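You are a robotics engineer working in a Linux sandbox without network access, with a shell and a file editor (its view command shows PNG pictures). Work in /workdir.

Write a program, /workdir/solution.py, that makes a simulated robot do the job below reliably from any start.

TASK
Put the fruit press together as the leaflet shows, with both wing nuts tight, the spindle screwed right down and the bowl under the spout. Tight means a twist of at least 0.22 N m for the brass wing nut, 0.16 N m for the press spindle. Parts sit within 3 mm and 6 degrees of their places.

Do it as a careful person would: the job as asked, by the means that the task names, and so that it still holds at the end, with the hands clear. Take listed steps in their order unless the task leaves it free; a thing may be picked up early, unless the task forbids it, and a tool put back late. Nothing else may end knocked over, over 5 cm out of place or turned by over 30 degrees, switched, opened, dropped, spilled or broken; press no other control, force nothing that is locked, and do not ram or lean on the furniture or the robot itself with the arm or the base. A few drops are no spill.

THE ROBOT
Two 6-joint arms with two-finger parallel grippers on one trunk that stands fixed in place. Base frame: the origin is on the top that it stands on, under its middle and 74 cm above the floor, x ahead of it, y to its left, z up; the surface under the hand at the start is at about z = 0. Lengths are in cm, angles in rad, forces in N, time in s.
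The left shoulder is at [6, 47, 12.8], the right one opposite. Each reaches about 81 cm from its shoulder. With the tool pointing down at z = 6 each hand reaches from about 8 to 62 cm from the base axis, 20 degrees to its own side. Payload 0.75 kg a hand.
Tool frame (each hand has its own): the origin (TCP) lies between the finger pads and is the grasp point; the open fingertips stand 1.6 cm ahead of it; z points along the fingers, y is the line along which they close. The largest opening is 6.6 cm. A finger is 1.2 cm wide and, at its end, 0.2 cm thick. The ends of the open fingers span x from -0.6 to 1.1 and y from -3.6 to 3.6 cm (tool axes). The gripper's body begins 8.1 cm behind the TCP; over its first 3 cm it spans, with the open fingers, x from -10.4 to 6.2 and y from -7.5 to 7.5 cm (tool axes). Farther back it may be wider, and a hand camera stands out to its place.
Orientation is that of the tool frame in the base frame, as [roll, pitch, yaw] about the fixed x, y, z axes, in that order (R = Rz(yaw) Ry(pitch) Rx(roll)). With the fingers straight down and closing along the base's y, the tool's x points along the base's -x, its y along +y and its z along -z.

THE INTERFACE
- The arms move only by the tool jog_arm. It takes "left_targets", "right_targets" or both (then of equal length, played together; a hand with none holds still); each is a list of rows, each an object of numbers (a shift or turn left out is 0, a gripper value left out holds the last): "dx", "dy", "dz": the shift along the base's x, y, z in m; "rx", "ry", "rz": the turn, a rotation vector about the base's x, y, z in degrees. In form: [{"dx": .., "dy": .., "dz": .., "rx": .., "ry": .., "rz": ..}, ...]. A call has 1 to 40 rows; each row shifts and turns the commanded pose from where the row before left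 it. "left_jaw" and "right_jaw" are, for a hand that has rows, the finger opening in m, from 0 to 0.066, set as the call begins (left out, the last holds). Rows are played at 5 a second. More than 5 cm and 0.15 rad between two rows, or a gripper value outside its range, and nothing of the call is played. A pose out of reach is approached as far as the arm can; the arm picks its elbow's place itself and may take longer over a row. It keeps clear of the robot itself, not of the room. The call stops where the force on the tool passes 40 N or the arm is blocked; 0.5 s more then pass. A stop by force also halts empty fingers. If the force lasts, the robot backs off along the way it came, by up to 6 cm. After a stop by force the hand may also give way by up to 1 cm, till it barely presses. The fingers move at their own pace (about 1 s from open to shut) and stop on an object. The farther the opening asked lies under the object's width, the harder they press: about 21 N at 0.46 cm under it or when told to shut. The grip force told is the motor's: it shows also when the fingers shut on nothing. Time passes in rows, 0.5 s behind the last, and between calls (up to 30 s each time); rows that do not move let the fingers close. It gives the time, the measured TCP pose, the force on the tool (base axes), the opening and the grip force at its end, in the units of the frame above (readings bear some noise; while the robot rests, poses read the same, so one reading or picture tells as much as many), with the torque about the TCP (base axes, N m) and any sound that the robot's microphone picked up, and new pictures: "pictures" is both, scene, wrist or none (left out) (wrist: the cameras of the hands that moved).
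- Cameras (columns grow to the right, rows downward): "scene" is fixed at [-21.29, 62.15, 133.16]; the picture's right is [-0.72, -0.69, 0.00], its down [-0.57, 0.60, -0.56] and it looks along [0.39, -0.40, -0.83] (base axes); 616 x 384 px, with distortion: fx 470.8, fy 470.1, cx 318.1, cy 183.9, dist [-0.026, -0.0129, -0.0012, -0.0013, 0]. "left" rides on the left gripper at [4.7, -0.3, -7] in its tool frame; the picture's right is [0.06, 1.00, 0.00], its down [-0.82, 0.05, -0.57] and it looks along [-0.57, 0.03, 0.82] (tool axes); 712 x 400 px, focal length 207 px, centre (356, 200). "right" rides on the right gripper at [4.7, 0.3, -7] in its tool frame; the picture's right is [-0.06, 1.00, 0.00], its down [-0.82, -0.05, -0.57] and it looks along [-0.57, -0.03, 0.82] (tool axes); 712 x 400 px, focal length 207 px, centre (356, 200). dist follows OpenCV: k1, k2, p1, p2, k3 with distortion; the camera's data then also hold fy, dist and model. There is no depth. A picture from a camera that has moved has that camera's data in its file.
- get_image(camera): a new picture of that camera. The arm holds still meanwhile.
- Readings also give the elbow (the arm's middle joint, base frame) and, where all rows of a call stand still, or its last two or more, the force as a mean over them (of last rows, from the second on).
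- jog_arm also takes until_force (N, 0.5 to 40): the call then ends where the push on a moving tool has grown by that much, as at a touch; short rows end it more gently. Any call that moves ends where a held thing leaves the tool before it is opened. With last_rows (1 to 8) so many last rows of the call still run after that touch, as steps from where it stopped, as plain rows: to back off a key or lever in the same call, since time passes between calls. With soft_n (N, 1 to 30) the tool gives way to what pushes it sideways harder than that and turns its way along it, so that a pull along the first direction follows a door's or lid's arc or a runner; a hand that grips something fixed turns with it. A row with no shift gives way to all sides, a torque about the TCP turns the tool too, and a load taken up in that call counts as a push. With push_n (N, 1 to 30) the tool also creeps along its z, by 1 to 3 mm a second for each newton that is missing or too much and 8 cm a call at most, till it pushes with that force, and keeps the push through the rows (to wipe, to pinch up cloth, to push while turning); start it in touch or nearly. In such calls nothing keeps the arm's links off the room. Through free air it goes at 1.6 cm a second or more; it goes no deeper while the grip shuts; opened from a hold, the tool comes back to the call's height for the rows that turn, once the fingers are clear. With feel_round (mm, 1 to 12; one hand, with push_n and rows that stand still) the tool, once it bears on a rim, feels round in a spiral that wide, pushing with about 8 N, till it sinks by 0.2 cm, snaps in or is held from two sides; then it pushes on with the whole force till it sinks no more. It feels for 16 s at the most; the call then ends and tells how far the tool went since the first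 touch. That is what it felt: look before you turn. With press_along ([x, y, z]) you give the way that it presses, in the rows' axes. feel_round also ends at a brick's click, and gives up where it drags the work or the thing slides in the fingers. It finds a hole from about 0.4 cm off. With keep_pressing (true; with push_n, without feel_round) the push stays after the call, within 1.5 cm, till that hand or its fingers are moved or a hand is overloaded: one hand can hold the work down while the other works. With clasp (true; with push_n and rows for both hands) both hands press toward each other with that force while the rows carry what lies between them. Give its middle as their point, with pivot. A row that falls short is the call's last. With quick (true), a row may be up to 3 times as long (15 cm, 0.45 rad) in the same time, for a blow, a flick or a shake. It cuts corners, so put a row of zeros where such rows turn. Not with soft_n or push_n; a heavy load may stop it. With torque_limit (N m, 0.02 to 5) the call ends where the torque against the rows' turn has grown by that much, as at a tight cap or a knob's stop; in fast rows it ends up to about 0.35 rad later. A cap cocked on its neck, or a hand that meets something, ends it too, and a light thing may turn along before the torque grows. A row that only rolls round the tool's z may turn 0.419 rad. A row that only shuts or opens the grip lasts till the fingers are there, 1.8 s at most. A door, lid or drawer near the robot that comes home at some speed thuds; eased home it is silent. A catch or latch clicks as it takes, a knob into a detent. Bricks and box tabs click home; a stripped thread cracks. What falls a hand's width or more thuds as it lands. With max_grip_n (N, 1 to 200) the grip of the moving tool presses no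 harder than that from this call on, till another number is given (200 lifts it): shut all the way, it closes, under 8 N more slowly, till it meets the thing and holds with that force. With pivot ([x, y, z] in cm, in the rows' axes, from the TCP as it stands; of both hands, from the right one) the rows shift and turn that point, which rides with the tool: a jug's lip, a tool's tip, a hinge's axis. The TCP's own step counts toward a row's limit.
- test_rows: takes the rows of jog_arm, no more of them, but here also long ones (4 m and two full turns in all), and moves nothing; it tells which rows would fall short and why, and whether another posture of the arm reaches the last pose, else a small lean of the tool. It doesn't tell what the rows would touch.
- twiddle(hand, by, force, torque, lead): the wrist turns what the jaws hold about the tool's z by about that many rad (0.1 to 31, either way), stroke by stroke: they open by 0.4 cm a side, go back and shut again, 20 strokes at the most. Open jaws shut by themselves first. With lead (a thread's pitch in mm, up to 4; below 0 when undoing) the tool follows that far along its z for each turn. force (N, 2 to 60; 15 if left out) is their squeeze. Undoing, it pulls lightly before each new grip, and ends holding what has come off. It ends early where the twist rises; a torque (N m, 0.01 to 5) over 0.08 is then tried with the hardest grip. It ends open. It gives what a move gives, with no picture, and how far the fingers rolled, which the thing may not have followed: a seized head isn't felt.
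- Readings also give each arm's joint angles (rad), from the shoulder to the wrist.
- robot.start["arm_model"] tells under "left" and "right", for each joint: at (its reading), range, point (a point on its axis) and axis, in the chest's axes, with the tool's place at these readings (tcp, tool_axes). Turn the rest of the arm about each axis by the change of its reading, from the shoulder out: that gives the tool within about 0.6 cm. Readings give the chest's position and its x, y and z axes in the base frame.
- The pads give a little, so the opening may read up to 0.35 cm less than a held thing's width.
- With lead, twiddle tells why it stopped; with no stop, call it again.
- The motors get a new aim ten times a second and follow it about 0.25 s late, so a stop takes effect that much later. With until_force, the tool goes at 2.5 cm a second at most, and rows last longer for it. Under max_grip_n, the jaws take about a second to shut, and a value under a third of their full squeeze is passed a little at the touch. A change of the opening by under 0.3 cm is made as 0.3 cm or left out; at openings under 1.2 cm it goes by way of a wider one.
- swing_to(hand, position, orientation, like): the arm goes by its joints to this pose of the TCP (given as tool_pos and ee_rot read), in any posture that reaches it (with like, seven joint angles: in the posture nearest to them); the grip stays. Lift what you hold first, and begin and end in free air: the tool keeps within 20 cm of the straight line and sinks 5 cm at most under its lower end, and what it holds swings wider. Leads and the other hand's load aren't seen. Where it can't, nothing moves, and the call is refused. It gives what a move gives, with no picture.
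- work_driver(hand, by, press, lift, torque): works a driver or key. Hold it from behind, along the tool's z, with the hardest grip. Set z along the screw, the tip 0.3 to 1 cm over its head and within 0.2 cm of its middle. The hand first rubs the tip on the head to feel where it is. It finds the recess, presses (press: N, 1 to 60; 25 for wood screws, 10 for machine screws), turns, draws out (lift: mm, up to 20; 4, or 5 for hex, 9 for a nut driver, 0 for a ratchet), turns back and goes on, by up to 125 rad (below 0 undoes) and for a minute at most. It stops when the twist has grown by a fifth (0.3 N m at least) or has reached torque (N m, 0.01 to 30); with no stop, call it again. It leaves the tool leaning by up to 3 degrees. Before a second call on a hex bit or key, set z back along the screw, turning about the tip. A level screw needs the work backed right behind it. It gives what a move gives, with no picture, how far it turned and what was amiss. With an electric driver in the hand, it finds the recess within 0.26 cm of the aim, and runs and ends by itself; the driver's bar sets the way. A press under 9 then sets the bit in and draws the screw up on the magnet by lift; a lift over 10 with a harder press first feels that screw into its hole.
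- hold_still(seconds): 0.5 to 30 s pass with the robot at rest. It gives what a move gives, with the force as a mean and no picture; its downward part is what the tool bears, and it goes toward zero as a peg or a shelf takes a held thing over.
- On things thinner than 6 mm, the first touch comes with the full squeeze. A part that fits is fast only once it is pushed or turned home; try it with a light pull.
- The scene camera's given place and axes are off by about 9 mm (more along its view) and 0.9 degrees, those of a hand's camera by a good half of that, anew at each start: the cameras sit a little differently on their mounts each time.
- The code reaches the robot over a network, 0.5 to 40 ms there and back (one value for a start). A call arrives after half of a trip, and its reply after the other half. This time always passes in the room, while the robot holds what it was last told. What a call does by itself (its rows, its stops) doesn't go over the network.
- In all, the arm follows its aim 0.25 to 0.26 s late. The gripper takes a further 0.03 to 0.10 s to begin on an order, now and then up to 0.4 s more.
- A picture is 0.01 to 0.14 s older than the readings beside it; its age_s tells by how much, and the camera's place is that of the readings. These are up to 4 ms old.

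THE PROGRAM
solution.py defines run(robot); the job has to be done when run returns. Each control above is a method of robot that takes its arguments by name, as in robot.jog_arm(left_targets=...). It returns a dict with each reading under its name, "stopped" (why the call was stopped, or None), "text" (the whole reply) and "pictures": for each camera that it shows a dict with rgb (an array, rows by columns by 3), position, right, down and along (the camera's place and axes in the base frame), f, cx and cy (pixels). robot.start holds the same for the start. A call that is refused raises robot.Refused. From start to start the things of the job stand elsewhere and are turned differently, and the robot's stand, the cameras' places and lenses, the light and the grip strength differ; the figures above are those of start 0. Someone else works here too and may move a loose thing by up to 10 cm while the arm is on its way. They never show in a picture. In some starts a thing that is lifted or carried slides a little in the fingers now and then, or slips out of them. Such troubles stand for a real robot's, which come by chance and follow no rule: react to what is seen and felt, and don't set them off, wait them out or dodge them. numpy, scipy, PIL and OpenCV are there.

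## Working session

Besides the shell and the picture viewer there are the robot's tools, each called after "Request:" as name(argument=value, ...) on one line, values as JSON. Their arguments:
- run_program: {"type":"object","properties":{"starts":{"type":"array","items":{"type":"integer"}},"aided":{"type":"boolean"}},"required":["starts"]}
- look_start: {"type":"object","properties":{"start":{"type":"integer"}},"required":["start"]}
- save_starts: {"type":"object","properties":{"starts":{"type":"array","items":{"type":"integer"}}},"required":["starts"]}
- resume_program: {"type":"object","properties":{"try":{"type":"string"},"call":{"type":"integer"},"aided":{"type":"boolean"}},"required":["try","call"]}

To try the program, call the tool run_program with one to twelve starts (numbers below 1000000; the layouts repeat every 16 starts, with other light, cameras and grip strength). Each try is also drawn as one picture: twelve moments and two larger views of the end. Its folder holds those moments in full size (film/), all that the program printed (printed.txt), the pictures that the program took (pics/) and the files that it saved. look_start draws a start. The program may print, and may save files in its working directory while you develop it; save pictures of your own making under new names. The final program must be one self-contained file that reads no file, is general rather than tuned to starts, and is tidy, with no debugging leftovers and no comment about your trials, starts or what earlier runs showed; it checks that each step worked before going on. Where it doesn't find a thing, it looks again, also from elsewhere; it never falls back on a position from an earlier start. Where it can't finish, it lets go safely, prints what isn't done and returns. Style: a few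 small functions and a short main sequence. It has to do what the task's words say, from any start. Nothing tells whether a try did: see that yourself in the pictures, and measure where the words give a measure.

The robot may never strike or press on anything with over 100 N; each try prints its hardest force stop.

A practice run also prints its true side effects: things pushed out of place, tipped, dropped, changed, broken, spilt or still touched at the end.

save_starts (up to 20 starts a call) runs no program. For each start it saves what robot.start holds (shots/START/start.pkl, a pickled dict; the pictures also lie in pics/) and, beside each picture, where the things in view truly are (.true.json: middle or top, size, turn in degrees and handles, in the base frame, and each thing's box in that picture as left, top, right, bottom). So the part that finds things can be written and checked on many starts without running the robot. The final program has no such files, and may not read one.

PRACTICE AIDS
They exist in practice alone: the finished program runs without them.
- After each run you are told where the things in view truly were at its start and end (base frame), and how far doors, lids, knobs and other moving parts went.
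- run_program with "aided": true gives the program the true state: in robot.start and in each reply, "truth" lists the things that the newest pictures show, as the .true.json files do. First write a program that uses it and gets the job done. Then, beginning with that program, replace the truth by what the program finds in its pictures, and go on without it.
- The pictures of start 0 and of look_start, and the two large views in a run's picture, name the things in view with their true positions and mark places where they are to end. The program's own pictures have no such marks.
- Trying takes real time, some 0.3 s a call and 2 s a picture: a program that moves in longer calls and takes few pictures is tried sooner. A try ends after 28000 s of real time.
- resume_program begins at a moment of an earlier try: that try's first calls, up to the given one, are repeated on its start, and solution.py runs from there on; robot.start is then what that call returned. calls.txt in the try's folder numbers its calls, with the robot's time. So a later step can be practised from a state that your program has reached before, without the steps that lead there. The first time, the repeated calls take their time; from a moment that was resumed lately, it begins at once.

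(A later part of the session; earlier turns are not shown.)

Request:
run_program(starts=[104,105,106,107,108,109,110,111,112,113,114,115], aided=false)

```text
start 104: the program ran to its end; ended at 1013 s after 511 calls; force stops 0; side effects: none; picture: runs/048_start104/film.png
truly, at the start (base frame, cm): press stave middle [37.8, 20.8, 4.6], turned -87.0 degrees; press stave middle [38.0, 16.9, 4.6], turned -87.0 degrees; press stave middle [38.2, 12.9, 4.6], turned -87.0 degrees; press stave middle [38.4, 8.9, 4.6], turned -87.0 degrees; press stave middle [44.4, 21.2, 4.6], turned -87.0 degrees; press stave middle [44.6, 17.2, 4.6], turned -87.0 degrees; press stave middle [44.8, 13.2, 4.6], turned -87.0 degrees; press stave middle [45.0, 9.2, 4.6], turned -87.0 degrees; press hoop middle [55.1, 36.4, 0.9], turned -22.0 degrees; drain grid middle [19.3, 26.4, 0.8], turned -139.0 degrees; pressing plate middle [16.7, -27.7, 1.9], turned 45.0 degrees; packing block middle [32.2, -69.8, 1.2], turned 92.0 degrees; cross beam middle [50.7, -39.5, 1.1], turned -85.0 degrees; cider bowl middle [28.6, -44.0, 1.7], turned 179.0 degrees; brass wing nut middle [34.7, -53.7, 1.1], turned -133.0 degrees; brass wing nut middle [51.9, -67.4, 1.1], turned 87.0 degrees
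truly, at the end (base frame, cm): press stave middle [38.5, 21.1, 5.0], turned -87.0 degrees; press stave middle [34.7, -7.3, 10.4], turned 158.0 degrees; press stave middle [47.3, -12.6, 10.4], turned 158.0 degrees; press stave middle [47.3, -7.4, 10.4], turned 22.0 degrees; press stave middle [34.7, -12.7, 10.4], turned -158.0 degrees; press stave middle [38.4, -3.7, 10.4], turned 113.0 degrees; press stave middle [43.6, -16.3, 10.4], turned 112.0 degrees; press stave middle [43.6, -3.8, 10.4], turned -113.0 degrees; press hoop middle [55.1, 36.4, 0.9], turned -22.0 degrees; drain grid middle [41.0, -10.0, 7.2], turned -90.0 degrees; pressing plate middle [41.0, -10.0, 9.9], turned 49.0 degrees; packing block middle [41.0, -10.0, 13.0], turned 90.0 degrees; cross beam middle [50.7, -39.5, 1.1], turned -85.0 degrees; cider bowl middle [28.6, -44.0, 1.7], turned 179.0 degrees; brass wing nut middle [34.7, -53.7, 1.1], turned -133.0 degrees; brass wing nut middle [51.9, -67.4, 1.1], turned 87.0 degrees
Stopped: the stave is lost. Not done: stave, hoop, beam, nut, spindle, bowl.

start 105: the program ran to its end; ended at 2377 s after 1217 calls; force stops 0; side effects: none; picture: runs/048_start105/film.png
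truly, at the start (base frame, cm): press stave middle [37.8, 31.2, 4.6], turned -88.0 degrees; press stave middle [37.9, 27.2, 4.6], turned -88.0 degrees; press stave middle [38.0, 23.2, 4.6], turned -88.0 degrees; press stave middle [38.1, 19.2, 4.6], turned -88.0 degrees; press stave middle [44.4, 31.4, 4.6], turned -88.0 degrees; press stave middle [44.5, 27.4, 4.6], turned -88.0 degrees; press stave middle [44.6, 23.4, 4.6], turned -88.0 degrees; press stave middle [44.7, 19.4, 4.6], turned -88.0 degrees; press hoop middle [56.1, 48.7, 0.9], turned 38.0 degrees; drain grid middle [18.7, 35.1, 0.8], turned -127.0 degrees; pressing plate middle [39.5, -24.7, 1.9], turned -68.0 degrees; packing block middle [19.6, -33.2, 1.2], turned -90.0 degrees; cross beam middle [51.7, -31.7, 1.1], turned -94.0 degrees; cider bowl middle [22.2, -19.9, 1.7], turned -90.0 degrees; brass wing nut middle [43.4, -36.4, 1.1], turned 100.0 degrees; brass wing nut middle [35.3, -56.0, 1.1], turned -49.0 degrees
truly, at the end (base frame, cm): press stave middle [38.4, 6.3, 10.4], turned -68.0 degrees; press stave middle [34.7, 2.6, 10.4], turned 158.0 degrees; press stave middle [34.7, -2.6, 10.4], turned -158.0 degrees; press stave middle [38.3, -6.3, 10.4], turned -113.0 degrees; press stave middle [43.5, -6.3, 10.4], turned -67.0 degrees; press stave middle [47.3, 2.6, 10.4], turned -157.0 degrees; press stave middle [43.6, 6.2, 10.4], turned -113.0 degrees; press stave middle [47.2, -2.6, 10.4], turned -22.0 degrees; press hoop middle [41.0, 0.1, 13.9], turned 23.0 degrees; drain grid middle [41.0, 0.1, 7.2], turned 90.0 degrees; pressing plate middle [41.0, 0.1, 9.9], turned -70.0 degrees; packing block middle [40.9, 0.0, 13.0], turned -180.0 degrees; cross beam middle [41.0, -0.1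, 17.6], turned -90.0 degrees; cider bowl middle [28.4, 0.1, 3.1], turned -90.0 degrees; brass wing nut middle [41.0, 11.8, 18.9], turned 41.0 degrees; brass wing nut middle [41.0, -11.8, 18.9], turned -25.0 degrees

start 106: the program ran to its end; ended at 2241 s after 1136 calls; force stops 0; side effects: none; picture: runs/048_start106/film.png
truly, at the start (base frame, cm): press stave middle [33.7, 25.9, 4.6], turned -57.0 degrees; press stave middle [35.8, 22.6, 4.6], turned -57.0 degrees; press stave middle [38.0, 19.2, 4.6], turned -57.0 degrees; press stave middle [40.1, 15.8, 4.6], turned -57.0 degrees; press stave middle [39.2, 29.5, 4.6], turned -57.0 degrees; press stave middle [41.4, 26.1, 4.6], turned -57.0 degrees; press stave middle [43.5, 22.8, 4.6], turned -57.0 degrees; press stave middle [45.7, 19.4, 4.6], turned -57.0 degrees; press hoop middle [7.5, 20.1, 0.9], turned -9.0 degrees; drain grid middle [31.6, 50.0, 0.8], turned 37.0 degrees; pressing plate middle [29.1, -29.5, 1.9], turned -107.0 degrees; packing block middle [28.2, -62.2, 1.2], turned -178.0 degrees; cross beam middle [46.8, -35.7, 1.1], turned -92.0 degrees; cider bowl middle [8.0, -29.0, 1.7], turned 0.0 degrees; brass wing nut middle [19.4, -33.7, 1.1], turned 90.0 degrees; brass wing nut middle [15.7, -61.1, 1.1], turned -124.0 degrees
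truly, at the end (base frame, cm): press stave middle [38.6, 1.3, 10.4], turned -112.0 degrees; press stave middle [29.8, -7.6, 10.4], turned -157.0 degrees; press stave middle [33.3, -11.3, 10.4], turned 68.0 degrees; press stave middle [42.1, -7.6, 10.4], turned -23.0 degrees; press stave middle [38.7, -11.3, 10.4], turned -68.0 degrees; press stave middle [29.7, -2.5, 10.4], turned 157.0 degrees; press stave middle [33.4, 1.3, 10.4], turned -67.0 degrees; press stave middle [42.4, -2.4, 10.4], turned -158.0 degrees; press hoop middle [36.0, -5.0, 13.9], turned -22.0 degrees; drain grid middle [35.9, -4.9, 7.2], turned -90.0 degrees; pressing plate middle [36.1, -5.0, 9.9], turned -112.0 degrees; packing block middle [36.0, -5.0, 13.0], turned 180.0 degrees; cross beam middle [36.0, -4.9, 17.6], turned -90.0 degrees; cider bowl middle [23.2, -5.0, 3.1], turned 166.0 degrees; brass wing nut middle [36.0, -16.8, 18.9], turned -20.0 degrees; brass wing nut middle [36.0, 6.8, 18.9], turned -101.0 degrees

start 107: the program ran to its end; ended at 2278 s after 1190 calls; force stops 0; side effects: none; picture: runs/048_start107/film.png
truly, at the start (base frame, cm): press stave middle [33.3, 35.3, 4.6], turned -87.0 degrees; press stave middle [33.5, 31.3, 4.6], turned -87.0 degrees; press stave middle [33.7, 27.3, 4.6], turned -87.0 degrees; press stave middle [33.9, 23.3, 4.6], turned -87.0 degrees; press stave middle [39.8, 35.6, 4.6], turned -87.0 degrees; press stave middle [40.0, 31.6, 4.6], turned -87.0 degrees; press stave middle [40.2, 27.6, 4.6], turned -87.0 degrees; press stave middle [40.4, 23.6, 4.6], turned -87.0 degrees; press hoop middle [42.8, 53.8, 0.9], turned -172.0 degrees; drain grid middle [8.7, 21.8, 0.8], turned -171.0 degrees;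 pressing plate middle [33.0, -16.1, 1.9], turned -144.0 degrees; packing block middle [39.7, -32.3, 1.2], turned -95.0 degrees; cross beam middle [46.0, -25.8, 1.1], turned -89.0 degrees; cider bowl middle [13.9, -20.7, 1.7], turned -84.0 degrees; brass wing nut middle [21.6, -28.1, 1.1], turned -15.0 degrees; press spindle middle [35.3, -52.4, 1.1], turned -45.0 degrees
truly, at the end (base frame, cm): press stave middle [42.3, 2.4, 10.4], turned 158.0 degrees; press stave middle [33.4, 11.2, 10.4], turned -67.0 degrees; press stave middle [42.3, 7.6, 10.4], turned -157.0 degrees; press stave middle [29.7, 7.6, 10.4], turned 158.0 degrees; press stave middle [29.7, 2.4, 10.4], turned -157.0 degrees; press stave middle [38.6, 11.3, 10.4], turned -112.0 degrees; press stave middle [33.4, -1.2, 10.4], turned -112.0 degrees; press stave middle [38.6, -1.2, 10.4], turned -67.0 degrees; press hoop middle [36.1, 4.9, 13.9], turned -158.0 degrees; pressing plate middle [36.0, 5.0, 9.9], turned -99.0 degrees; packing block middle [36.0, 5.0, 13.0], turned 0.0 degrees; cross beam middle [36.0, 5.0, 17.6], turned -90.0 degrees; cider bowl middle [23.3, 5.0, 3.1], turned -85.0 degrees; brass wing nut middle [36.0, -6.8, 19.0], turned 25.0 degrees; brass wing nut middle [36.0, 16.8, 18.9], turned -179.0 degrees; press spindle middle [36.0, 5.0, 17.9], turned 112.0 degrees

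start 108: the program ran to its end; ended at 2240 s after 1177 calls; force stops 0; side effects: none; picture: runs/048_start108/film.png
truly, at the start (base frame, cm): press stave middle [33.1, 32.3, 4.6], turned -86.0 degrees; press stave middle [33.4, 28.4, 4.6], turned -86.0 degrees; press stave middle [33.7, 24.4, 4.6], turned -86.0 degrees; press stave middle [33.9, 20.4, 4.6], turned -86.0 degrees; press stave middle [39.7, 32.8, 4.6], turned -86.0 degrees; press stave middle [40.0, 28.8, 4.6], turned -86.0 degrees; press stave middle [40.2, 24.8, 4.6], turned -86.0 degrees; press stave middle [40.5, 20.8, 4.6], turned -86.0 degrees; press hoop middle [57.3, 35.6, 0.9], turned -93.0 degrees; drain grid middle [34.0, 44.0, 0.8], turned 103.0 degrees; pressing plate middle [39.4, -27.9, 1.9], turned -86.0 degrees; packing block middle [21.3, -22.9, 1.2], turned -167.0 degrees; cross beam middle [50.4, -32.1, 1.1], turned -87.0 degrees; cider bowl middle [13.5, -27.4, 1.7], turned 105.0 degrees; brass wing nut middle [25.0, -34.3, 1.1], turned 95.0 degrees; brass wing nut middle [22.3, -44.8, 1.1], turned 25.0 degrees
truly, at the end (base frame, cm): press stave middle [38.4, -6.3, 10.4], turned -113.0 degrees; press stave middle [34.7, -2.6, 10.4], turned -157.0 degrees; press stave middle [47.3, -2.7, 10.4], turned 157.0 degrees; press stave middle [47.2, 2.6, 10.4], turned -157.0 degrees; press stave middle [38.4, 6.3, 10.4], turned -67.0 degrees; press stave middle [34.9, 2.5, 10.4], turned 157.0 degrees; press stave middle [43.6, 6.2, 10.4], turned -112.0 degrees; press hoop middle [41.0, 0.1, 13.9], turned 157.0 degrees; drain grid middle [40.9, 0.1, 7.2], turned 90.0 degrees; pressing plate middle [41.0, 0.1, 9.9], turned -90.0 degrees; packing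 block middle [40.8, 0.0, 13.0], turned 180.0 degrees; cross beam middle [41.1, -0.1, 17.6], turned 90.0 degrees; cider bowl middle [28.2, 0.0, 3.1], turned -61.0 degrees; brass wing nut middle [41.0, -11.8, 18.9], turned -22.0 degrees; brass wing nut middle [41.0, 11.8, 18.9], turned 72.0 degrees; press spindle middle [41.1, -0.1, 17.9], turned 99.0 degrees

start 109: the program ran to its end; ended at 2194 s after 1125 calls; force stops 0; side effects: none; picture: runs/048_start109/film.png
truly, at the start (base frame, cm): press stave middle [42.1, 40.6, 4.6], turned -119.0 degrees; press stave middle [40.1, 37.1, 4.6], turned -119.0 degrees; press stave middle [38.1, 33.6, 4.6], turned -119.0 degrees; press stave middle [36.2, 30.1, 4.6], turned -119.0 degrees; press stave middle [47.8, 37.4, 4.6], turned -119.0 degrees; press stave middle [45.9, 33.9, 4.6], turned -119.0 degrees; press stave middle [43.9, 30.4, 4.6], turned -119.0 degrees; press stave middle [41.9, 26.9, 4.6], turned -119.0 degrees; press hoop middle [47.6, 56.7, 0.9], turned 171.0 degrees; drain grid middle [25.0, 58.7, 0.8], turned 137.0 degrees; pressing plate middle [54.5, 10.4, 1.9], turned 13.0 degrees; packing block middle [10.8, -23.3, 1.2], turned 42.0 degrees; cross beam middle [39.7, -24.5, 1.1], turned -87.0 degrees; cider bowl middle [7.6, -8.6, 1.7], turned -169.0 degrees; brass wing nut middle [17.8, -27.7, 1.1], turned -72.0 degrees; brass wing nut middle [21.0, -51.7, 1.1], turned -162.0 degrees
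truly, at the end (base frame, cm): press stave middle [37.3, 2.5, 10.4], turned 158.0 degrees; press stave middle [33.6, -1.3, 10.4], turned 113.0 degrees; press stave middle [24.7, 7.6, 10.4], turned 158.0 degrees; press stave middle [24.7, 2.3, 10.4], turned -157.0 degrees; press stave middle [28.4, -1.2, 10.4], turned -112.0 degrees; press stave middle [28.5, 11.3, 10.4], turned -67.0 degrees; press stave middle [33.6, 11.3, 10.4], turned -112.0 degrees; press stave middle [37.2, 7.6, 10.4], turned -157.0 degrees; press hoop middle [30.9, 5.1, 13.9], turned 158.0 degrees; drain grid middle [31.1, 5.0, 7.2], turned 90.0 degrees; pressing plate middle [31.0, 5.0, 9.9], turned 13.0 degrees; packing block middle [31.1, 5.0, 13.0], turned 0.0 degrees; cross beam middle [31.0, 5.1, 17.6], turned 90.0 degrees; cider bowl middle [18.3, 5.0, 3.1], turned -30.0 degrees; brass wing nut middle [31.0, -6.8, 18.9], turned 160.0 degrees; brass wing nut middle [31.0, 16.8, 18.9], turned -168.0 degrees

start 110: the program ran to its end; ended at 2414 s after 1193 calls; force stops 0; side effects: none; picture: runs/048_start110/film.png
truly, at the start (base frame, cm): press stave middle [52.3, 44.5, 4.6], turned -115.0 degrees; press stave middle [50.6, 40.9, 4.6], turned -115.0 degrees; press stave middle [48.9, 37.3, 4.6], turned -115.0 degrees; press stave middle [47.2, 33.6, 4.6], turned -115.0 degrees; press stave middle [58.3, 41.8, 4.6], turned -115.0 degrees; press stave middle [56.6, 38.1, 4.6], turned -115.0 degrees; press stave middle [54.9, 34.5, 4.6], turned -115.0 degrees; press stave middle [53.2, 30.9, 4.6], turned -115.0 degrees; press hoop middle [52.7, 61.3, 0.9], turned 63.0 degrees; drain grid middle [16.3, 28.8, 0.8], turned 175.0 degrees; pressing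 plate middle [61.1, 15.0, 1.9], turned -32.0 degrees; packing block middle [14.5, -33.5, 1.2], turned 30.0 degrees; cross beam middle [48.4, -26.4, 1.1], turned -93.0 degrees; cider bowl middle [14.9, -12.4, 1.7], turned -90.0 degrees; brass wing nut middle [25.6, -19.4, 1.1], turned -1.0 degrees; brass wing nut middle [39.2, -52.2, 1.1], turned -155.0 degrees
truly, at the end (base frame, cm): press stave middle [47.3, 12.6, 10.4], turned -157.0 degrees; press stave middle [38.4, 3.8, 10.4], turned -112.0 degrees; press stave middle [34.7, 12.6, 10.4], turned 158.0 degrees; press stave middle [47.3, 7.4, 10.4], turned 158.0 degrees; press stave middle [43.6, 16.1, 10.4], turned -112.0 degrees; press stave middle [34.8, 7.4, 10.4], turned -157.0 degrees; press stave middle [38.4, 16.3, 10.4], turned -67.0 degrees; press stave middle [43.6, 3.7, 10.4], turned 113.0 degrees; press hoop middle [41.0, 9.9, 13.9], turned 68.0 degrees; drain grid middle [41.0, 10.0, 7.2], turned 90.0 degrees; pressing plate middle [40.9, 10.0, 9.9], turned -16.0 degrees; packing block middle [41.0, 10.0, 13.0], turned 0.0 degrees; cross beam middle [41.0, 10.0, 17.6], turned -90.0 degrees; cider bowl middle [28.3, 9.9, 3.1], turned -29.0 degrees; brass wing nut middle [41.0, 21.8, 18.9], turned -166.0 degrees; press spindle middle [41.0, 10.0, 17.9], turned 104.0 degrees

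start 111: the program ran to its end; ended at 2298 s after 1185 calls; force stops 0; side effects: none; picture: runs/048_start111/film.png
truly, at the start (base frame, cm): press stave middle [53.7, 35.1, 4.6], turned -129.0 degrees; press stave middle [51.2, 31.9, 4.6], turned -129.0 degrees; press stave middle [48.7, 28.8, 4.6], turned -129.0 degrees; press stave middle [46.2, 25.7, 4.6], turned -129.0 degrees; press stave middle [58.9, 30.9, 4.6], turned -129.0 degrees; press stave middle [56.4, 27.8, 4.6], turned -129.0 degrees; press stave middle [53.9, 24.7, 4.6], turned -129.0 degrees; press stave middle [51.4, 21.6, 4.6], turned -129.0 degrees; press hoop middle [50.6, 51.9, 0.9], turned 139.0 degrees; drain grid middle [24.0, 38.5, 0.8], turned 90.0 degrees; pressing plate middle [39.2, -20.4, 1.9], turned -96.0 degrees; packing block middle [28.1, -51.6, 1.2], turned 47.0 degrees; cross beam middle [45.0, -44.8, 1.1], turned -98.0 degrees; cider bowl middle [25.5, -16.1, 1.7], turned -129.0 degrees; brass wing nut middle [3.3, -25.0, 1.1], turned 4.0 degrees; brass wing nut middle [19.8, -38.2, 1.1], turned 122.0 degrees
truly, at the end (base frame, cm): press stave middle [42.3, 7.6, 10.4], turned -157.0 degrees; press stave middle [29.7, 2.3, 10.4], turned -158.0 degrees; press stave middle [29.7, 7.6, 10.4], turned 157.0 degrees; press stave middle [38.6, 11.3, 10.4], turned -113.0 degrees; press stave middle [33.5, 11.3, 10.4], turned -67.0 degrees; press stave middle [33.3, -1.3, 10.4], turned -112.0 degrees; press stave middle [38.6, -1.3, 10.4], turned 111.0 degrees; press stave middle [42.3, 2.4, 10.4], turned 157.0 degrees; press hoop middle [36.0, 5.1, 13.9], turned 157.0 degrees; drain grid middle [36.1, 5.0, 7.2], turned 91.0 degrees; pressing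 plate middle [36.0, 5.0, 9.9], turned -96.0 degrees; packing block middle [36.1, 5.0, 13.0], turned -90.0 degrees; cross beam middle [36.1, 5.1, 17.6], turned -90.0 degrees; cider bowl middle [23.2, 5.0, 3.1], turned -128.0 degrees; brass wing nut middle [36.0, -6.8, 19.0], turned -170.0 degrees; brass wing nut middle [36.0, 16.8, 18.9], turned 16.0 degrees

start 112: the program ran to its end; ended at 2421 s after 1207 calls; force stops 0; side effects: none; picture: runs/048_start112/film.png
truly, at the start (base frame, cm): press stave middle [31.3, 21.2, 4.6], turned -63.0 degrees; press stave middle [33.2, 17.6, 4.6], turned -63.0 degrees; press stave middle [35.0, 14.1, 4.6], turned -63.0 degrees; press stave middle [36.9, 10.5, 4.6], turned -63.0 degrees; press stave middle [37.2, 24.2, 4.6], turned -63.0 degrees; press stave middle [39.0, 20.7, 4.6], turned -63.0 degrees; press stave middle [40.9, 17.1, 4.6], turned -63.0 degrees; press stave middle [42.7, 13.6, 4.6], turned -63.0 degrees; press hoop middle [64.4, 37.8, 0.9], turned 166.0 degrees; drain grid middle [21.8, 38.9, 0.8], turned -126.0 degrees; pressing plate middle [40.3, -36.2, 1.9], turned -7.0 degrees; packing block middle [29.8, -67.9, 1.2], turned -42.0 degrees; cross beam middle [51.4, -39.0, 1.1], turned -88.0 degrees; cider bowl middle [24.7, -40.1, 1.7], turned -91.0 degrees; brass wing nut middle [24.0, -54.7, 1.1], turned -91.0 degrees; brass wing nut middle [32.0, -55.8, 1.1], turned 142.0 degrees
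truly, at the end (base frame, cm): press stave middle [47.3, -12.7, 10.4], turned 158.0 degrees; press stave middle [38.4, -3.8, 10.4], turned 113.0 degrees; press stave middle [38.4, -16.3, 10.4], turned -112.0 degrees; press stave middle [47.3, -7.4, 10.4], turned 22.0 degrees; press stave middle [34.8, -7.4, 10.4], turned 157.0 degrees; press stave middle [34.7, -12.6, 10.4], turned -157.0 degrees; press stave middle [43.7, -16.3, 10.4], turned 113.0 degrees; press stave middle [43.5, -3.7, 10.4], turned -113.0 degrees; press hoop middle [41.0, -9.9, 13.9], turned 158.0 degrees; drain grid middle [41.0, -10.0, 7.2], turned -90.0 degrees; pressing plate middle [41.0, -10.0, 9.9], turned -8.0 degrees; packing block middle [40.9, -10.0, 13.0], turned 0.0 degrees; cross beam middle [41.0, -9.9, 17.6], turned -90.0 degrees; cider bowl middle [28.2, -10.0, 3.1], turned -77.0 degrees; brass wing nut middle [41.0, -21.8, 18.9], turned -88.0 degrees; brass wing nut middle [41.0, 1.8, 19.0], turned -134.0 degrees

start 113: the program ran to its end; ended at 829 s after 390 calls; force stops 0; side effects: none; picture: runs/048_start113/film.png
truly, at the start (base frame, cm): press stave middle [42.4, 32.4, 4.6], turned -105.0 degrees; press stave middle [41.4, 28.5, 4.6], turned -105.0 degrees; press stave middle [40.3, 24.7, 4.6], turned -105.0 degrees; press stave middle [39.3, 20.8, 4.6], turned -105.0 degrees; press stave middle [48.7, 30.7, 4.6], turned -105.0 degrees; press stave middle [47.7, 26.9, 4.6], turned -105.0 degrees; press stave middle [46.7, 23.0, 4.6], turned -105.0 degrees; press stave middle [45.7, 19.1, 4.6], turned -105.0 degrees; press hoop middle [47.1, 50.9, 0.9], turned -51.0 degrees; drain grid middle [18.1, 26.7, 0.8], turned -98.0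 degrees; pressing plate middle [32.1, -23.4, 1.9], turned -95.0 degrees; packing block middle [18.3, -36.0, 1.2], turned 93.0 degrees; cross beam middle [46.8, -31.1, 1.1], turned -88.0 degrees; cider bowl middle [12.2, -13.3, 1.7], turned 104.0 degrees; brass wing nut middle [24.4, -41.3, 1.1], turned 131.0 degrees; brass wing nut middle [30.7, -56.7, 1.1], turned 124.0 degrees
truly, at the end (base frame, cm): press stave middle [42.2, 32.5, 4.6], turned -105.0 degrees; press stave middle [41.2, 28.6, 4.6], turned -105.0 degrees; press stave middle [38.6, -6.3, 10.4], turned -67.0 degrees; press stave middle [48.6, 30.8, 4.6], turned -105.0 degrees; press stave middle [46.7, 27.3, 5.2], turned -105.0 degrees; press hoop middle [47.1, 50.9, 0.9], turned -51.0 degrees; drain grid middle [36.0, 0.0, 7.2], turned -90.0 degrees; pressing plate middle [36.0, 0.1, 9.9], turned -95.0 degrees; packing block middle [35.9, 0.0, 13.0], turned -90.0 degrees; cross beam middle [46.8, -31.1, 1.1], turned -88.0 degrees; cider bowl middle [12.2, -13.3, 1.7], turned 104.0 degrees; brass wing nut middle [24.4, -41.3, 1.1], turned 131.0 degrees; brass wing nut middle [30.7, -56.7, 1.1], turned 124.0 degrees; press spindle middle [42.5, -57.1, 1.1], turned 147.0 degrees; screw holder middle [36.5, -46.5, 1.5], turned -90.0 degrees; stave holder middle [43.9, 25.8, 1.1], turned -105.0 degrees
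Stopped: the stave is lost. Not done: stave, hoop, beam, nut, spindle, bowl.

start 114: the program ran to its end; ended at 887 s after 446 calls; force stops 0; side effects: none; picture: runs/048_start114/film.png
truly, at the start (base frame, cm): press stave middle [36.8, 38.8, 4.6], turned -110.0 degrees; press stave middle [35.4, 35.1, 4.6], turned -110.0 degrees; press stave middle [34.1, 31.3, 4.6], turned -110.0 degrees; press stave middle [32.7, 27.5, 4.6], turned -110.0 degrees; press stave middle [43.0, 36.6, 4.6], turned -110.0 degrees; press stave middle [41.7, 32.8, 4.6], turned -110.0 degrees; press stave middle [40.3, 29.1, 4.6], turned -110.0 degrees; press stave middle [38.9, 25.3, 4.6], turned -110.0 degrees; press hoop middle [51.0, 56.9, 0.9], turned 123.0 degrees; drain grid middle [19.1, 28.5, 0.8], turned 27.0 degrees; pressing plate middle [58.0, 6.1, 1.9], turned -151.0 degrees; packing block middle [9.5, -30.6, 1.2], turned 104.0 degrees; cross beam middle [46.8, -29.1, 1.1], turned -94.0 degrees; cider bowl middle [28.6, -22.6, 1.7], turned 17.0 degrees; brass wing nut middle [16.7, -34.9, 1.1], turned -137.0 degrees; brass wing nut middle [30.5, -49.2, 1.1], turned -40.0 degrees
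truly, at the end (base frame, cm): press stave middle [33.4, 11.3, 10.4], turned -67.0 degrees; press stave middle [42.6, 7.6, 10.5], turned -157.0 degrees; press stave middle [29.7, 7.6, 10.4], turned 158.0 degrees; press stave middle [33.2, -1.5, 10.4], turned -112.0 degrees; press stave middle [42.5, 2.8, 10.7], turned 158.0 degrees; press stave middle [38.3, -1.5, 10.6], turned 113.0 degrees; press stave middle [38.8, 10.7, 10.7], turned -113.0 degrees; press stave middle [29.8, 2.4, 10.4], turned -158.0 degrees; press hoop middle [43.4, 5.9, 9.0], turned 68.0 degrees; drain grid middle [36.0, 4.9, 7.2], turned 90.0 degrees; pressing plate middle [36.0, 4.9, 9.9], turned -129.0 degrees; packing block middle [36.0, 5.1, 13.0], turned 90.0 degrees; cross beam middle [46.8, -29.1, 1.1], turned -94.0 degrees; cider bowl middle [28.6, -22.6, 1.7], turned 17.0 degrees; brass wing nut middle [16.7, -34.9, 1.1], turned -137.0 degrees; brass wing nut middle [30.5, -49.2, 1.1], turned -40.0 degrees
Stopped: the hoop is lost. Not done: hoop, beam, nut, spindle, bowl.

start 115: the program ran to its end; ended at 2478 s after 1255 calls; force stops 0; side effects: none; picture: runs/048_start115/film.png
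truly, at the start (base frame, cm): press stave middle [42.9, 42.6, 4.6], turned -99.0 degrees; press stave middle [42.3, 38.6, 4.6], turned -99.0 degrees; press stave middle [41.7, 34.7, 4.6], turned -99.0 degrees; press stave middle [41.0, 30.7, 4.6], turned -99.0 degrees; press stave middle [49.5, 41.5, 4.6], turned -99.0 degrees; press stave middle [48.8, 37.5, 4.6], turned -99.0 degrees; press stave middle [48.2, 33.6, 4.6], turned -99.0 degrees; press stave middle [47.5, 29.7, 4.6], turned -99.0 degrees; press hoop middle [58.6, 59.9, 0.9], turned 134.0 degrees; drain grid middle [22.7, 41.4, 0.8], turned 126.0 degrees; pressing plate middle [39.8, -13.4, 1.9], turned 19.0 degrees; packing block middle [21.5, -20.4, 1.2], turned 4.0 degrees; cross beam middle [51.7, -25.7, 1.1], turned -90.0 degrees; cider bowl middle [23.4, -11.4, 1.7], turned -138.0 degrees; brass wing nut middle [31.6, -32.4, 1.1], turned -25.0 degrees; brass wing nut middle [18.7, -34.2, 1.1], turned 20.0 degrees
truly, at the end (base frame, cm): press stave middle [43.6, 16.3, 10.4], turned -112.0 degrees; press stave middle [38.4, 3.7, 10.4], turned -112.0 degrees; press stave middle [47.3, 12.6, 10.4], turned -157.0 degrees; press stave middle [34.8, 7.4, 10.4], turned -157.0 degrees; press stave middle [47.3, 7.4, 10.4], turned 157.0 degrees; press stave middle [43.7, 3.7, 10.4], turned 113.0 degrees; press stave middle [34.7, 12.6, 10.4], turned 158.0 degrees; press stave middle [38.4, 16.3, 10.4], turned 113.0 degrees; press hoop middle [41.0, 10.0, 13.9], turned 158.0 degrees; drain grid middle [40.9, 10.0, 7.2], turned -90.0 degrees; pressing plate middle [41.0, 10.1, 9.9], turned 16.0 degrees; packing block middle [41.0, 10.1, 13.0], turned 91.0 degrees; cross beam middle [41.0, 10.0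, 17.6], turned -90.0 degrees; cider bowl middle [28.3, 10.0, 3.1], turned -105.0 degrees; brass wing nut middle [41.0, 21.8, 18.9], turned 18.0 degrees; press spindle middle [41.0, 10.0, 17.9], turned 108.0 degrees
```

```bash
cd /workdir; ls runs/048_start104 | head; ls runs/048_start104/pics | tail -5; ls runs/048_start104/pics | wc -l; tail -30 runs/048_start104/calls.txt | cut -c1-200
```

```text
calls.txt
film
film.png
pics
printed.txt
solution.py
559_right.png
560_right.json
560_right.png
561_right.json
561_right.png
290
482 921.2 s jog_arm
483 924.8 s jog_arm
484 926.7 s jog_arm
485 929.1 s jog_arm
486 931.6 s jog_arm
487 934.4 s jog_arm
488 936.9 s jog_arm
489 939.5 s jog_arm
490 941.9 s jog_arm
491 945.4 s jog_arm
492 955.0 s jog_arm
493 956.0 s jog_arm
494 959.3 s jog_arm
495 961.6 s jog_arm
496 964.2 s jog_arm
497 966.8 s jog_arm
498 969.7 s jog_arm
499 972.3 s jog_arm
500 978.6 s jog_arm
501 982.6 s jog_arm
502 984.3 s jog_arm
503 987.7 s jog_arm
504 990.0 s jog_arm
505 992.6 s jog_arm
506 995.1 s jog_arm
507 998.1 s jog_arm
508 1000.6 s jog_arm
509 1007.0 s jog_arm
510 1011.0 s jog_arm
511 1012.7 s jog_arm
```

View /workdir/runs/048_start104/film.png

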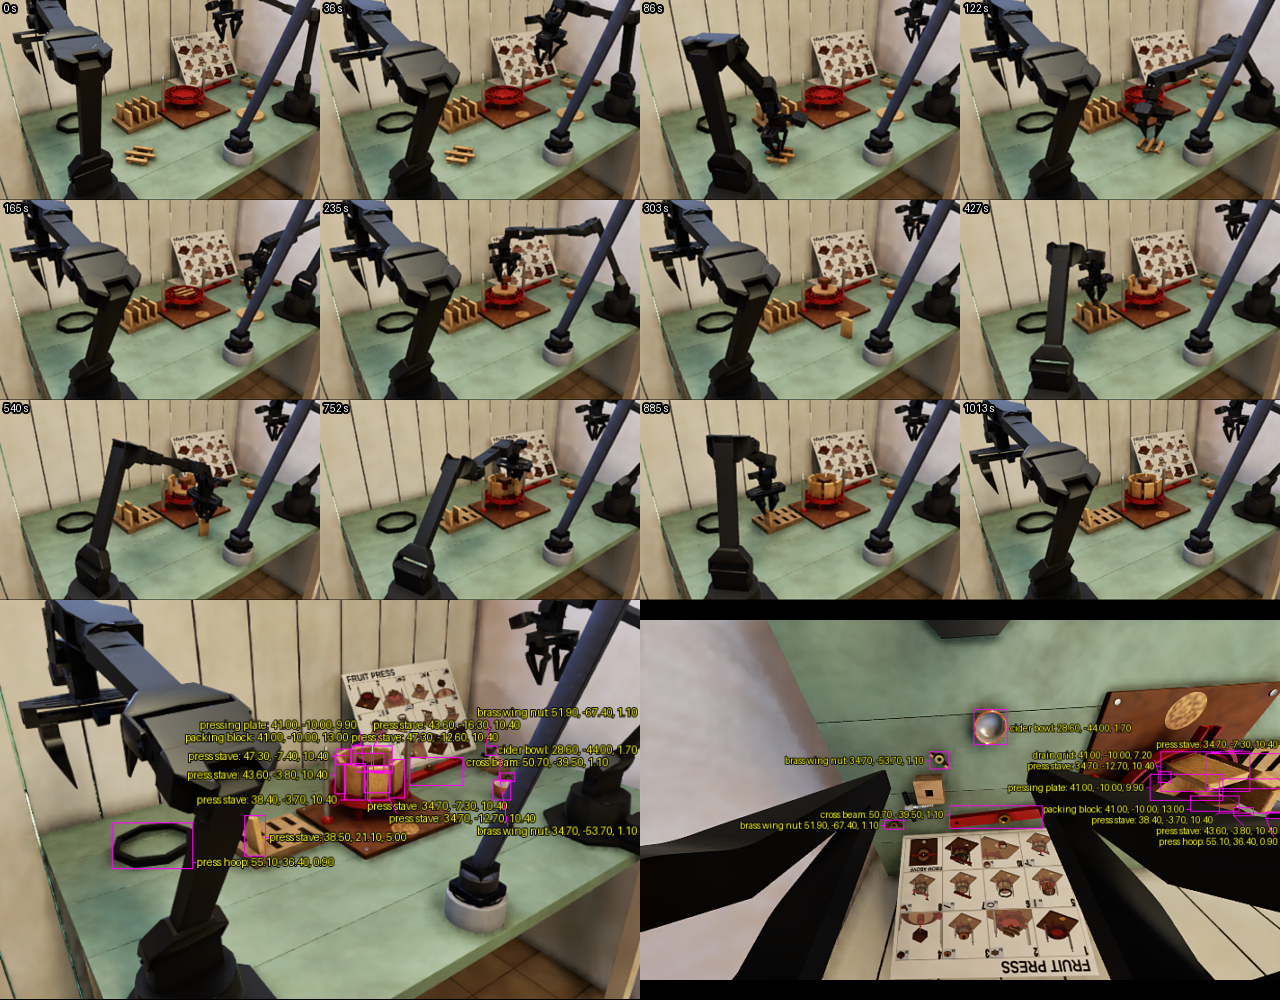

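```bash
cd /workdir; cat dev/hands.py
```

```text
from plan import *
from dbg import *  # dev

# ---------------------------------------------------------------- the work bench: looking, taking, setting down

SURVEY = (((24, 53, 30), 15, 0), ((43, 52, 29), 0, 8), ((38, 30, 30), -25, 12), ((14, 28, 30), -50, 0),
          ((16, 8, 29), -10, 15), ((28, 12, 30), -55, 15), ((38, 20, 29), -85, 20))
SECOND_SURVEY = (((20, 16, 30), -30, 22), ((24, 26, 32), -65, 25), ((36, 8, 30), -35, 14), ((46, 28, 30), -10, 24),
                 ((42, 50, 30), 45, 20), ((22, 50, 32), 70, 20), ((12, 22, 32), -110, 0), ((30, 40, 34), -15, -8))
KINDS = ('staves', 'stand', 'grid', 'plate', 'block', 'hoop', 'beam', 'nut', 'nut', 'bowl', 'spindle')
PRESS_PLAY = (0.3, 0.3, 0.3, 0.008, 0.008, 0.008)
NEW_GRASP = np.array([0.1, 0.1, 0.15, 0.02, 0.012, 0.02])
SLID_GRASP = np.array([0.03, 0.03, 0.6, 0.02, 0.08, 0.02])
ANY_GRASP = np.array([0.5, 0.15, 0.5, 0.06, 0.1, 0.04])


class Bench:
    def __init__(self, robot):
        self.link = Link(robot)
        self.arms = [Arm(self.link, name) for name in ('left', 'right')]
        self.things, self.press, self.extent = [], None, None

    def all(self, kind):
        return [thing for thing in self.things if thing.kind == kind]

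    def others(self, *without):
        return [thing for thing in self.things if thing not in without and thing.kind not in ('mast', 'leaflet')]

    def bodies(self, *without):
        return [thing.body for thing in self.others(*without)]

    def room(self, *without):
        return Room([thing.body for thing in self.things if thing not in without], self.extent)

    def home(self, arm):
        return aimed((24, arm.side * 49, 30), 0)

    def tour(self, stops):
        """Pictures from high above everything, by one arm after the other."""
        views = []
        for arm in self.arms:
            arm.sweep([arm.solve(self.home(arm))], jaw=6.6)
        for arm in self.arms:
            for (x, y, z), yaw, tilt in stops:
                arm.sweep([arm.solve(aimed((x, arm.side * y, z), arm.side * yaw, tilt))], hold=2, pictures='wrist')
                views.append(arm.view())
            arm.sweep([arm.solve(self.home(arm))])
        return views

    def locate(self, views):
        """Learn the arms' errors and the places of things from views; returns what wasn't found."""
        for arm in self.arms:
            fit_mount(arm, [view for view in views if view.arm is arm][:4])
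        self.press = Thing('press', find_press(self.arms, views))
        self.things, missing = [self.press], list(KINDS)
        if self.press.T is None or calibrate(self.arms, views, self.things, (12, 8, 6, 4, 3)) < 0.45:
            return ['press']
        self.extent = table_extent(views)
        for _ in range(2):
            chart = Chart(views, (-4, self.extent[0, 1]), self.extent[1])
            for kind in list(missing):
                thing = find(kind, chart, self.things)
                if thing:
                    self.things.append(thing)
                    missing.remove(kind)
            calibrate(self.arms, views, self.things, (8, 5, 3, 3))
            if not missing:
                self.things.append(Thing('leaflet', find_leaflet(chart)))
                break
        return missing

    def survey(self):
        """Look over the table, a second time from elsewhere if something is missing."""
        views = self.tour(SURVEY)
        missing = self.locate(views) and self.locate(views + self.tour(SECOND_SURVEY))
        if missing:
            raise Mishap('not found: ' + ', '.join(missing))
        rack = self.all('staves')[0]
        self.things.remove(rack)
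        self.things += [Thing('rack', rack.T), Thing('mast', UPRIGHT)]
        self.things += [Thing('stave', rack.T @ slot) for slot in SLOTS]

    def overlook(self, p, spare=None):
        """Pictures of a point's surroundings from above, from as many sides as the arms reach.

        Those of the press are lined up with it."""
        views = []
        for arm in self.arms:
            away = np.degrees(np.arctan2(*(p - arm.shoulder)[1::-1]))
            for side in (-1, 1):
                poses = [aimed(put(at(*p[:2], 0, away), (-back, 8 * side, 28)), away - 20 * side, tilt)
                         for back, tilt in ((6, 0), (10, 12), (16, 25))]
                q = arm.solve(np.array(poses))
                good = reachable(q, 0.5) & (clearance(self.room(spare), arm, q, 6.6) > 1.5)
                if good.any():
                    self.travel(arm, poses[good.argmax()], spare, 6.6)
                    views.append(arm.look())
        for view in views if self.press.covers(p) else ():
            view.T = self.press.T @ inv(self.sight(view)) @ view.T
        return views

    def refit(self, thing, views):
        """The pose of a thing that is still on the press, perhaps leaning, or back in its holder; else None."""
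        middle, others = pose(thing.middle), self.bodies(thing)
        leaning = [middle @ at(yaw=yaw) @ turn('x', lean) @ at(yaw=-yaw) @ inv(middle) @ thing.T
                   for lean in (20, 40) for yaw in range(0, 360, 45)]
        for holder, guesses, play in [(self.press, [thing.T], PROPPED), (self.all('rack')[0], [thing.origin], IN_SLOT),
                                      (self.all('stand')[0], [thing.origin], ROLLED), (self.press, leaning, PROPPED)]:
            if holder.covers(guesses[0][:3, 3]):
                T, support = best_fit(views, thing.shape, guesses, play, others)
                note('REFIT', thing.kind, len(guesses), support, evidence(views, thing.shape, T, others), change(thing.T, T), truth(thing))  # dev
                if support > 0.42 and believed(views, thing.kind, T, support, others):
                    return T
        return None

    def seek(self, thing, views, xs, ys):
        """The pose of a thing that lies anyhow on the table, the press's board or the rack, or None."""
        falls, others = [fall.rest for fall in FALLS.get(thing.kind, ())], self.others(thing)
        for base in (None, self.press, *self.all('rack')):
            level = LEVELS[base.kind][0] if base else 0
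            chart = Chart(views, xs, ys, 0.3, self.bodies(thing), level)
            found = find(thing.kind, chart, others, falls, others, base)
            if found:
                return found.T
        return None

    def relocate(self, thing):
        """Look for a thing round where it was last seen, then all over the table."""
        views, (x, y, _) = self.overlook(thing.middle, thing), thing.middle
        T = self.refit(thing, views)
        if T is None:
            T = self.seek(thing, views, (x - 24, x + 24), (y - 24, y + 24))
        for stops in (SURVEY, SECOND_SURVEY):
            if T is None:
                self.go_home(thing)
                views += self.tour(stops)
                T = self.seek(thing, views, (-4, self.extent[0, 1]), self.extent[1])
        if T is None:
            note('RELOCATE', thing.kind, 'LOST', truth(thing))  # dev
            raise Mishap(f'the {thing.kind} is lost')
        thing.T = T
        note('RELOCATE', thing.kind, thing.middle, 't%d' % np.degrees(np.arccos(T[2, 2])), truth(thing))  # dev
        for view in views[:4]: show(view, [thing.body], self.bodies(thing), tag='_%d' % views.index(view))  # dev

    def go_home(self, spare=None, but=None):
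        for arm in self.arms:
            if arm is not but and np.linalg.norm((arm.tool - self.home(arm))[:3, 3]) > 6:
                self.go(arm, self.home(arm), spare)

    def travel(self, arm, T, spare=None, jaw=None):
        """Bring the tool to T by a way that touches nothing (but spare), the other arm out of the way."""
        self.go_home(spare, arm)
        self.go(arm, T, spare, jaw)

    def go(self, arm, T, spare=None, jaw=None):
        load = put(arm.grasp, part_points(arm.held.shape)) if arm.held else None
        goal, room = arm.solve(T), self.room(arm.held, spare)
        for _ in range(3):
            legs = reachable(goal, -0.5) and route(room, arm, goal, max(arm.width, jaw or 0), load)
            if not legs:
                raise Mishap('no free way')
            starts = [arm.q] + [q for q, _ in legs]
            path = [arm.spaced([a, b], np.clip(1.6 * gap, 0.7, 4)) for a, (b, gap) in zip(starts, legs)]
            note('travel', arm.name, [round(float(g), 1) for _, g in legs], sum(map(len, path)))  # dev
            stopped = arm.play(np.vstack(path), jaw=jaw)
            if stopped != FELL_SHORT:
                break
            if span(arm.q) > REACH:
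                arm.play([arm.q + [0, -0.2, 0.4, 0, -0.2, 0]])
        self.check(stopped)

    def check(self, stopped):
        if stopped:
            raise Mishap(stopped)

    def spot(self, arm, thing, seen=None):
        """Look at a thing from near by, where it may just have been seen, and correct its pose.

        Returns how it appears from here."""
        view, lean = arm.look(), 0.03 if thing.kind == 'spindle' else 0.008
        guesses, reaches = ([thing.T], (16, 10, 6, 3, 3)) if seen is None else ([thing.T, seen], (8, 5, 3, 3))
        T, support = best_fit([view], thing.shape, guesses, (1, 1, 0.15, lean, lean, 0.2), self.bodies(thing), reaches)
        note('spot', thing.kind, support, change(thing.T, T))  # dev
        show(view, [(thing.shape, T)], self.bodies(thing))  # dev
        if support < 0.35:
            raise Gone(f'the {thing.kind} is not where it was')
        thing.T = on_table(thing.T, [*(T - thing.T)[:2, 3], step_of(T @ inv(thing.T))[5]])
        return T

    def take(self, arm, thing, grip):
        """Grasp a thing and lift it clear."""
        starts = [thing.T @ grip.T @ at(z=-back) for back in (8, 6, 4, BACK)]
        q = arm.solve(np.array(starts))
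        roomy = reachable(q) & (clearance(self.room(), arm, q, 6.6) > 0.8)
        self.travel(arm, starts[roomy.argmax() if roomy.any() else -1], jaw=6.6 if roomy.any() else grip.opening)
        seen = self.spot(arm, thing)
        self.check(arm.slide(seen @ grip.T @ at(z=-BACK), 1.2, jaw=grip.opening, hold=3))
        seen = self.spot(arm, thing, seen)
        T = at(z=max(0, (thing.T - seen)[2, 3])) @ seen @ grip.T
        arm.settle(T @ at(z=0.2 - BACK), within=0.1)
        arrived = not arm.slide(T @ at(z=-0.4), 0.6) and arm.settle(T, within=0.1, tries=3) < 0.5
        note('at grasp', change(T, arm.tool), arm.force)  # dev
        if arm.force[2] > 8:
            arm.slide(at(z=0.15) @ arm.tool)
        if arrived:
            arm.play([], hold=1, jaw=0)
            arm.play([], hold=2)
        note('width', arm.width)  # dev
        if not -0.5 < arm.width - grip.width < 0.3:
            arm.play([], hold=4, jaw=grip.opening)
            arm.slide(T @ at(z=-BACK))
            raise Mishap(f'the fingers missed the {thing.kind}')
        off = step_of(inv(arm.tool @ pose(PAD)) @ seen @ grip.T @ pose(PAD))
        arm.grasp = pose(PAD) @ nudge(off * [1, 0, 1, 0, 1, 0]) @ inv(grip.T @ pose(PAD))
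        arm.held, arm.grip, thing.origin = thing, grip, thing.T
        self.check(arm.slide(at(z=LIFT[thing.kind]) @ T, 0.6))
        self.inspect(arm, NEW_GRASP)

    def inspect(self, arm, play=NEW_GRASP / 5):
        """Look how the held thing sits in the fingers, where it may have slid; returns the view."""
        view, tool, thing = arm.look(), arm.tool, arm.held
        pads = tool @ pose(PAD) @ spin(1, np.arctan2(-tool[2, 0], -tool[2, 2]))

        def attempt(sigma, doubt, drop=0.0, pitch=0.0, yaw=0.0):
            guess = pads @ nudge([0, 0, drop, 0, pitch, yaw]) @ inv(pads) @ tool @ arm.grasp
            reaches = (14, 9, 5, 3, 3) if doubt else (6, 4, 3)
            T, support = fit([view], thing.shape, guess, sigma, self.bodies(thing), pads, reaches)
            return T, support - doubt

        fits = [attempt(play, 0), attempt(SLID_GRASP, 0.03), attempt(SLID_GRASP, 0.03, 0.7)]
        fits.append(attempt(ANY_GRASP, 0.1, 0.3))
        if max(support for _, support in fits) < 0.42:
            fits += [attempt(ANY_GRASP, 0.1, 0, *turned) for turned in itertools.product((-0.25, 0, 0.25), repeat=2)]
        T, support = max(fits, key=lambda found: found[1])
        note('held' if T is fits[0][0] else 'SLID', np.array([f[1] for f in fits]), change(np.eye(4), inv(pads) @ T @ inv(tool @ arm.grasp) @ pads), hang(arm))  # dev
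        show(view, [(thing.shape, T)], self.bodies(thing))  # dev
        if support < 0.25 or not arm.holds:
            raise Mishap(f'the {thing.kind} is not in the fingers as it should be')
        arm.grasp, thing.T = inv(tool) @ T, T
        return view

    def sight(self, view):
        """Where the press appears in a view, which shows the small errors of the arm's present posture."""
        T, support = fit([view], self.press.shape, self.press.T, PRESS_PLAY, self.bodies(self.press),
                         self.press.T @ at(z=10), (10, 6, 3, 3))
        note('press', support, change(self.press.T @ at(z=10), T @ at(z=10)))  # dev
        show(view, [(self.press.shape, T)] + [a.held.body for a in self.arms if a.held], self.bodies(self.press))  # dev
        view.arm.sightings.append(T if support > 0.3 else self.press.T)
        return view.arm.sightings[-1]

    def consensus(self, arm, place):
        """The pose of the press that an arm's last two sightings and all its earlier ones agree on, round a place."""
        near = self.press.T @ pose(place[:3, 3])
        steps = [step_of(inv(near) @ T @ pose(place[:3, 3])) for T in arm.sightings]
        return near @ nudge(np.median([*steps[-2:], np.median(steps, 0)], 0)) @ pose(-place[:3, 3])

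    def hover(self, arm, goal, tries=4):
        """Line the held thing up with a pose."""
        T, foot = goal @ inv(arm.grasp), arm.grasp[:3, 3]
        if not reachable(arm.solve(T), -0.5):
            raise Mishap('out of reach')
        if np.linalg.norm(put(arm.tool, foot) - put(T, foot)) > 0.3:
            self.check(arm.slide(T, 0.5))
        arm.settle(T, foot, tries=tries, lever=max(3, arm.held.shape.corners[:, 0].max()))
        note('hover', change(goal, arm.tool @ arm.grasp), truth(arm.held, self.press))  # dev

    def lower(self, arm, T, heights, lag=0.35):
        """Bring the held thing straight down to T by way of these heights over it; False if it sticks."""
        for height in heights:
            self.check(arm.slide(at(z=height) @ T @ inv(arm.grasp), 0.3))
            note('lower', height, change(T, arm.tool @ arm.grasp), arm.force, truth(arm.held, self.press))  # dev
            if (arm.tool @ arm.grasp)[2, 3] - T[2, 3] > max(height, 0) + lag:
                return False
        return True

    def release(self, arm, opening=None):
        """Open the fingers and draw them back."""
        arm.held.T, arm.held = arm.tool @ arm.grasp, None
        arm.play([], hold=5, jaw=opening or arm.grip.opening)
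        self.check(arm.slide(arm.tool @ at(z=-BACK), 0.7))

    def set_down(self, arm, T, look=True):
        """Put the held thing on the table. One that is let go leaning has to be found anew."""
        thing = arm.held
        self.travel(arm, at(z=2) @ T @ inv(arm.grasp))
        if look:
            self.inspect(arm)
        self.hover(arm, at(z=0.5 if look else 1.5) @ T, 1)
        self.lower(arm, T, [-0.1] if look else [0.9, 0.4, -0.1])
        self.release(arm)
        thing.T = T
        if 0.05 < abs(T[2, 2]) < 0.95:
            self.relocate(thing)
        else:
            self.spot(arm, thing)

    def put_away(self, arm):
        """Put the held thing down where there is room, if need be where it came from."""
        thing, room = arm.held, self.room(arm.held)
        stops = stopovers(room, thing.shape, RESTS[thing.kind][0][0], range(0, 360, 20)) + [thing.origin]
        cost = effort(room, arm, thing.kind, stops, [arm.grip._replace(T=inv(arm.grasp))])[:, 0]
        cost += [np.linalg.norm((T @ inv(arm.grasp) - arm.tool)[:3]) / 20 for T in stops]
        cost[-1] = min(cost[-1] + 5, 99)
        for k in cost.argsort()[:3]:
            try:
                return self.set_down(arm, stops[k], look=k == cost.argmin())
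            except Mishap:
                if not (arm.held and arm.holds):
                    raise

    def shove(self, thing):
        """Push a thing that can't be grasped where it lies into the open."""
        ways = shoves(self.room(), self.room(thing), self.arms, thing)
        _, arm, tools = min(ways, key=lambda way: way[0], default=(0, None, None))
        if tools is None or self.press.covers(thing.middle) and thing.middle[2] > FLOOR:
            raise Mishap(f'the {thing.kind} is out of reach')
        note('SHOVE', arm.name, tools[1][:3, 3], tools[-1][:3, 3])  # dev
        self.travel(arm, tools[0], jaw=0)
        arm.settle(tools[0], within=0.1)
        if arm.reach(tools[1], 0.6):
            arm.slide(tools[-1], 0.6)
        self.check(arm.slide(at(z=4) @ arm.tool))
        self.relocate(thing)

    def recover(self, thing):
        """After a mishap: empty the hands and find the thing again."""
        for arm in self.arms:
            if arm.held:
                arm.play([], hold=3)
                thing.T = arm.tool @ arm.grasp
                if arm.holds:
                    try:
                        return self.put_away(arm)
                    except Mishap:
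                        pass
                arm.held = None
                arm.slide(at(z=2) @ arm.tool)
        self.relocate(thing)

    def measure(self, arm, thing, guesses, play=(0.4, 0.4, 0.4, 0.06, 0.06, 0.1)):
        """Look at a thing on the press; its pose and the guesses at it are in the press's frame."""
        view = arm.look()
        seen = self.sight(view)
        T, support = best_fit([view], thing.shape, seen @ np.array(guesses), play, self.bodies(thing), (12, 8, 5, 3, 3))
        note('measure', thing.kind, support, (inv(seen) @ T)[:3, 3], yaw_of(inv(seen) @ T), np.degrees(np.arccos(T[2, 2])), truth(thing, self.press))  # dev
        show(view, [(thing.shape, T), (self.press.shape, seen)], self.bodies(thing, self.press))  # dev
        if support < 0.3:
            raise Gone(f'the {thing.kind} is not where it was put')
        thing.T = self.press.T @ inv(seen) @ T
        return inv(seen) @ T
```

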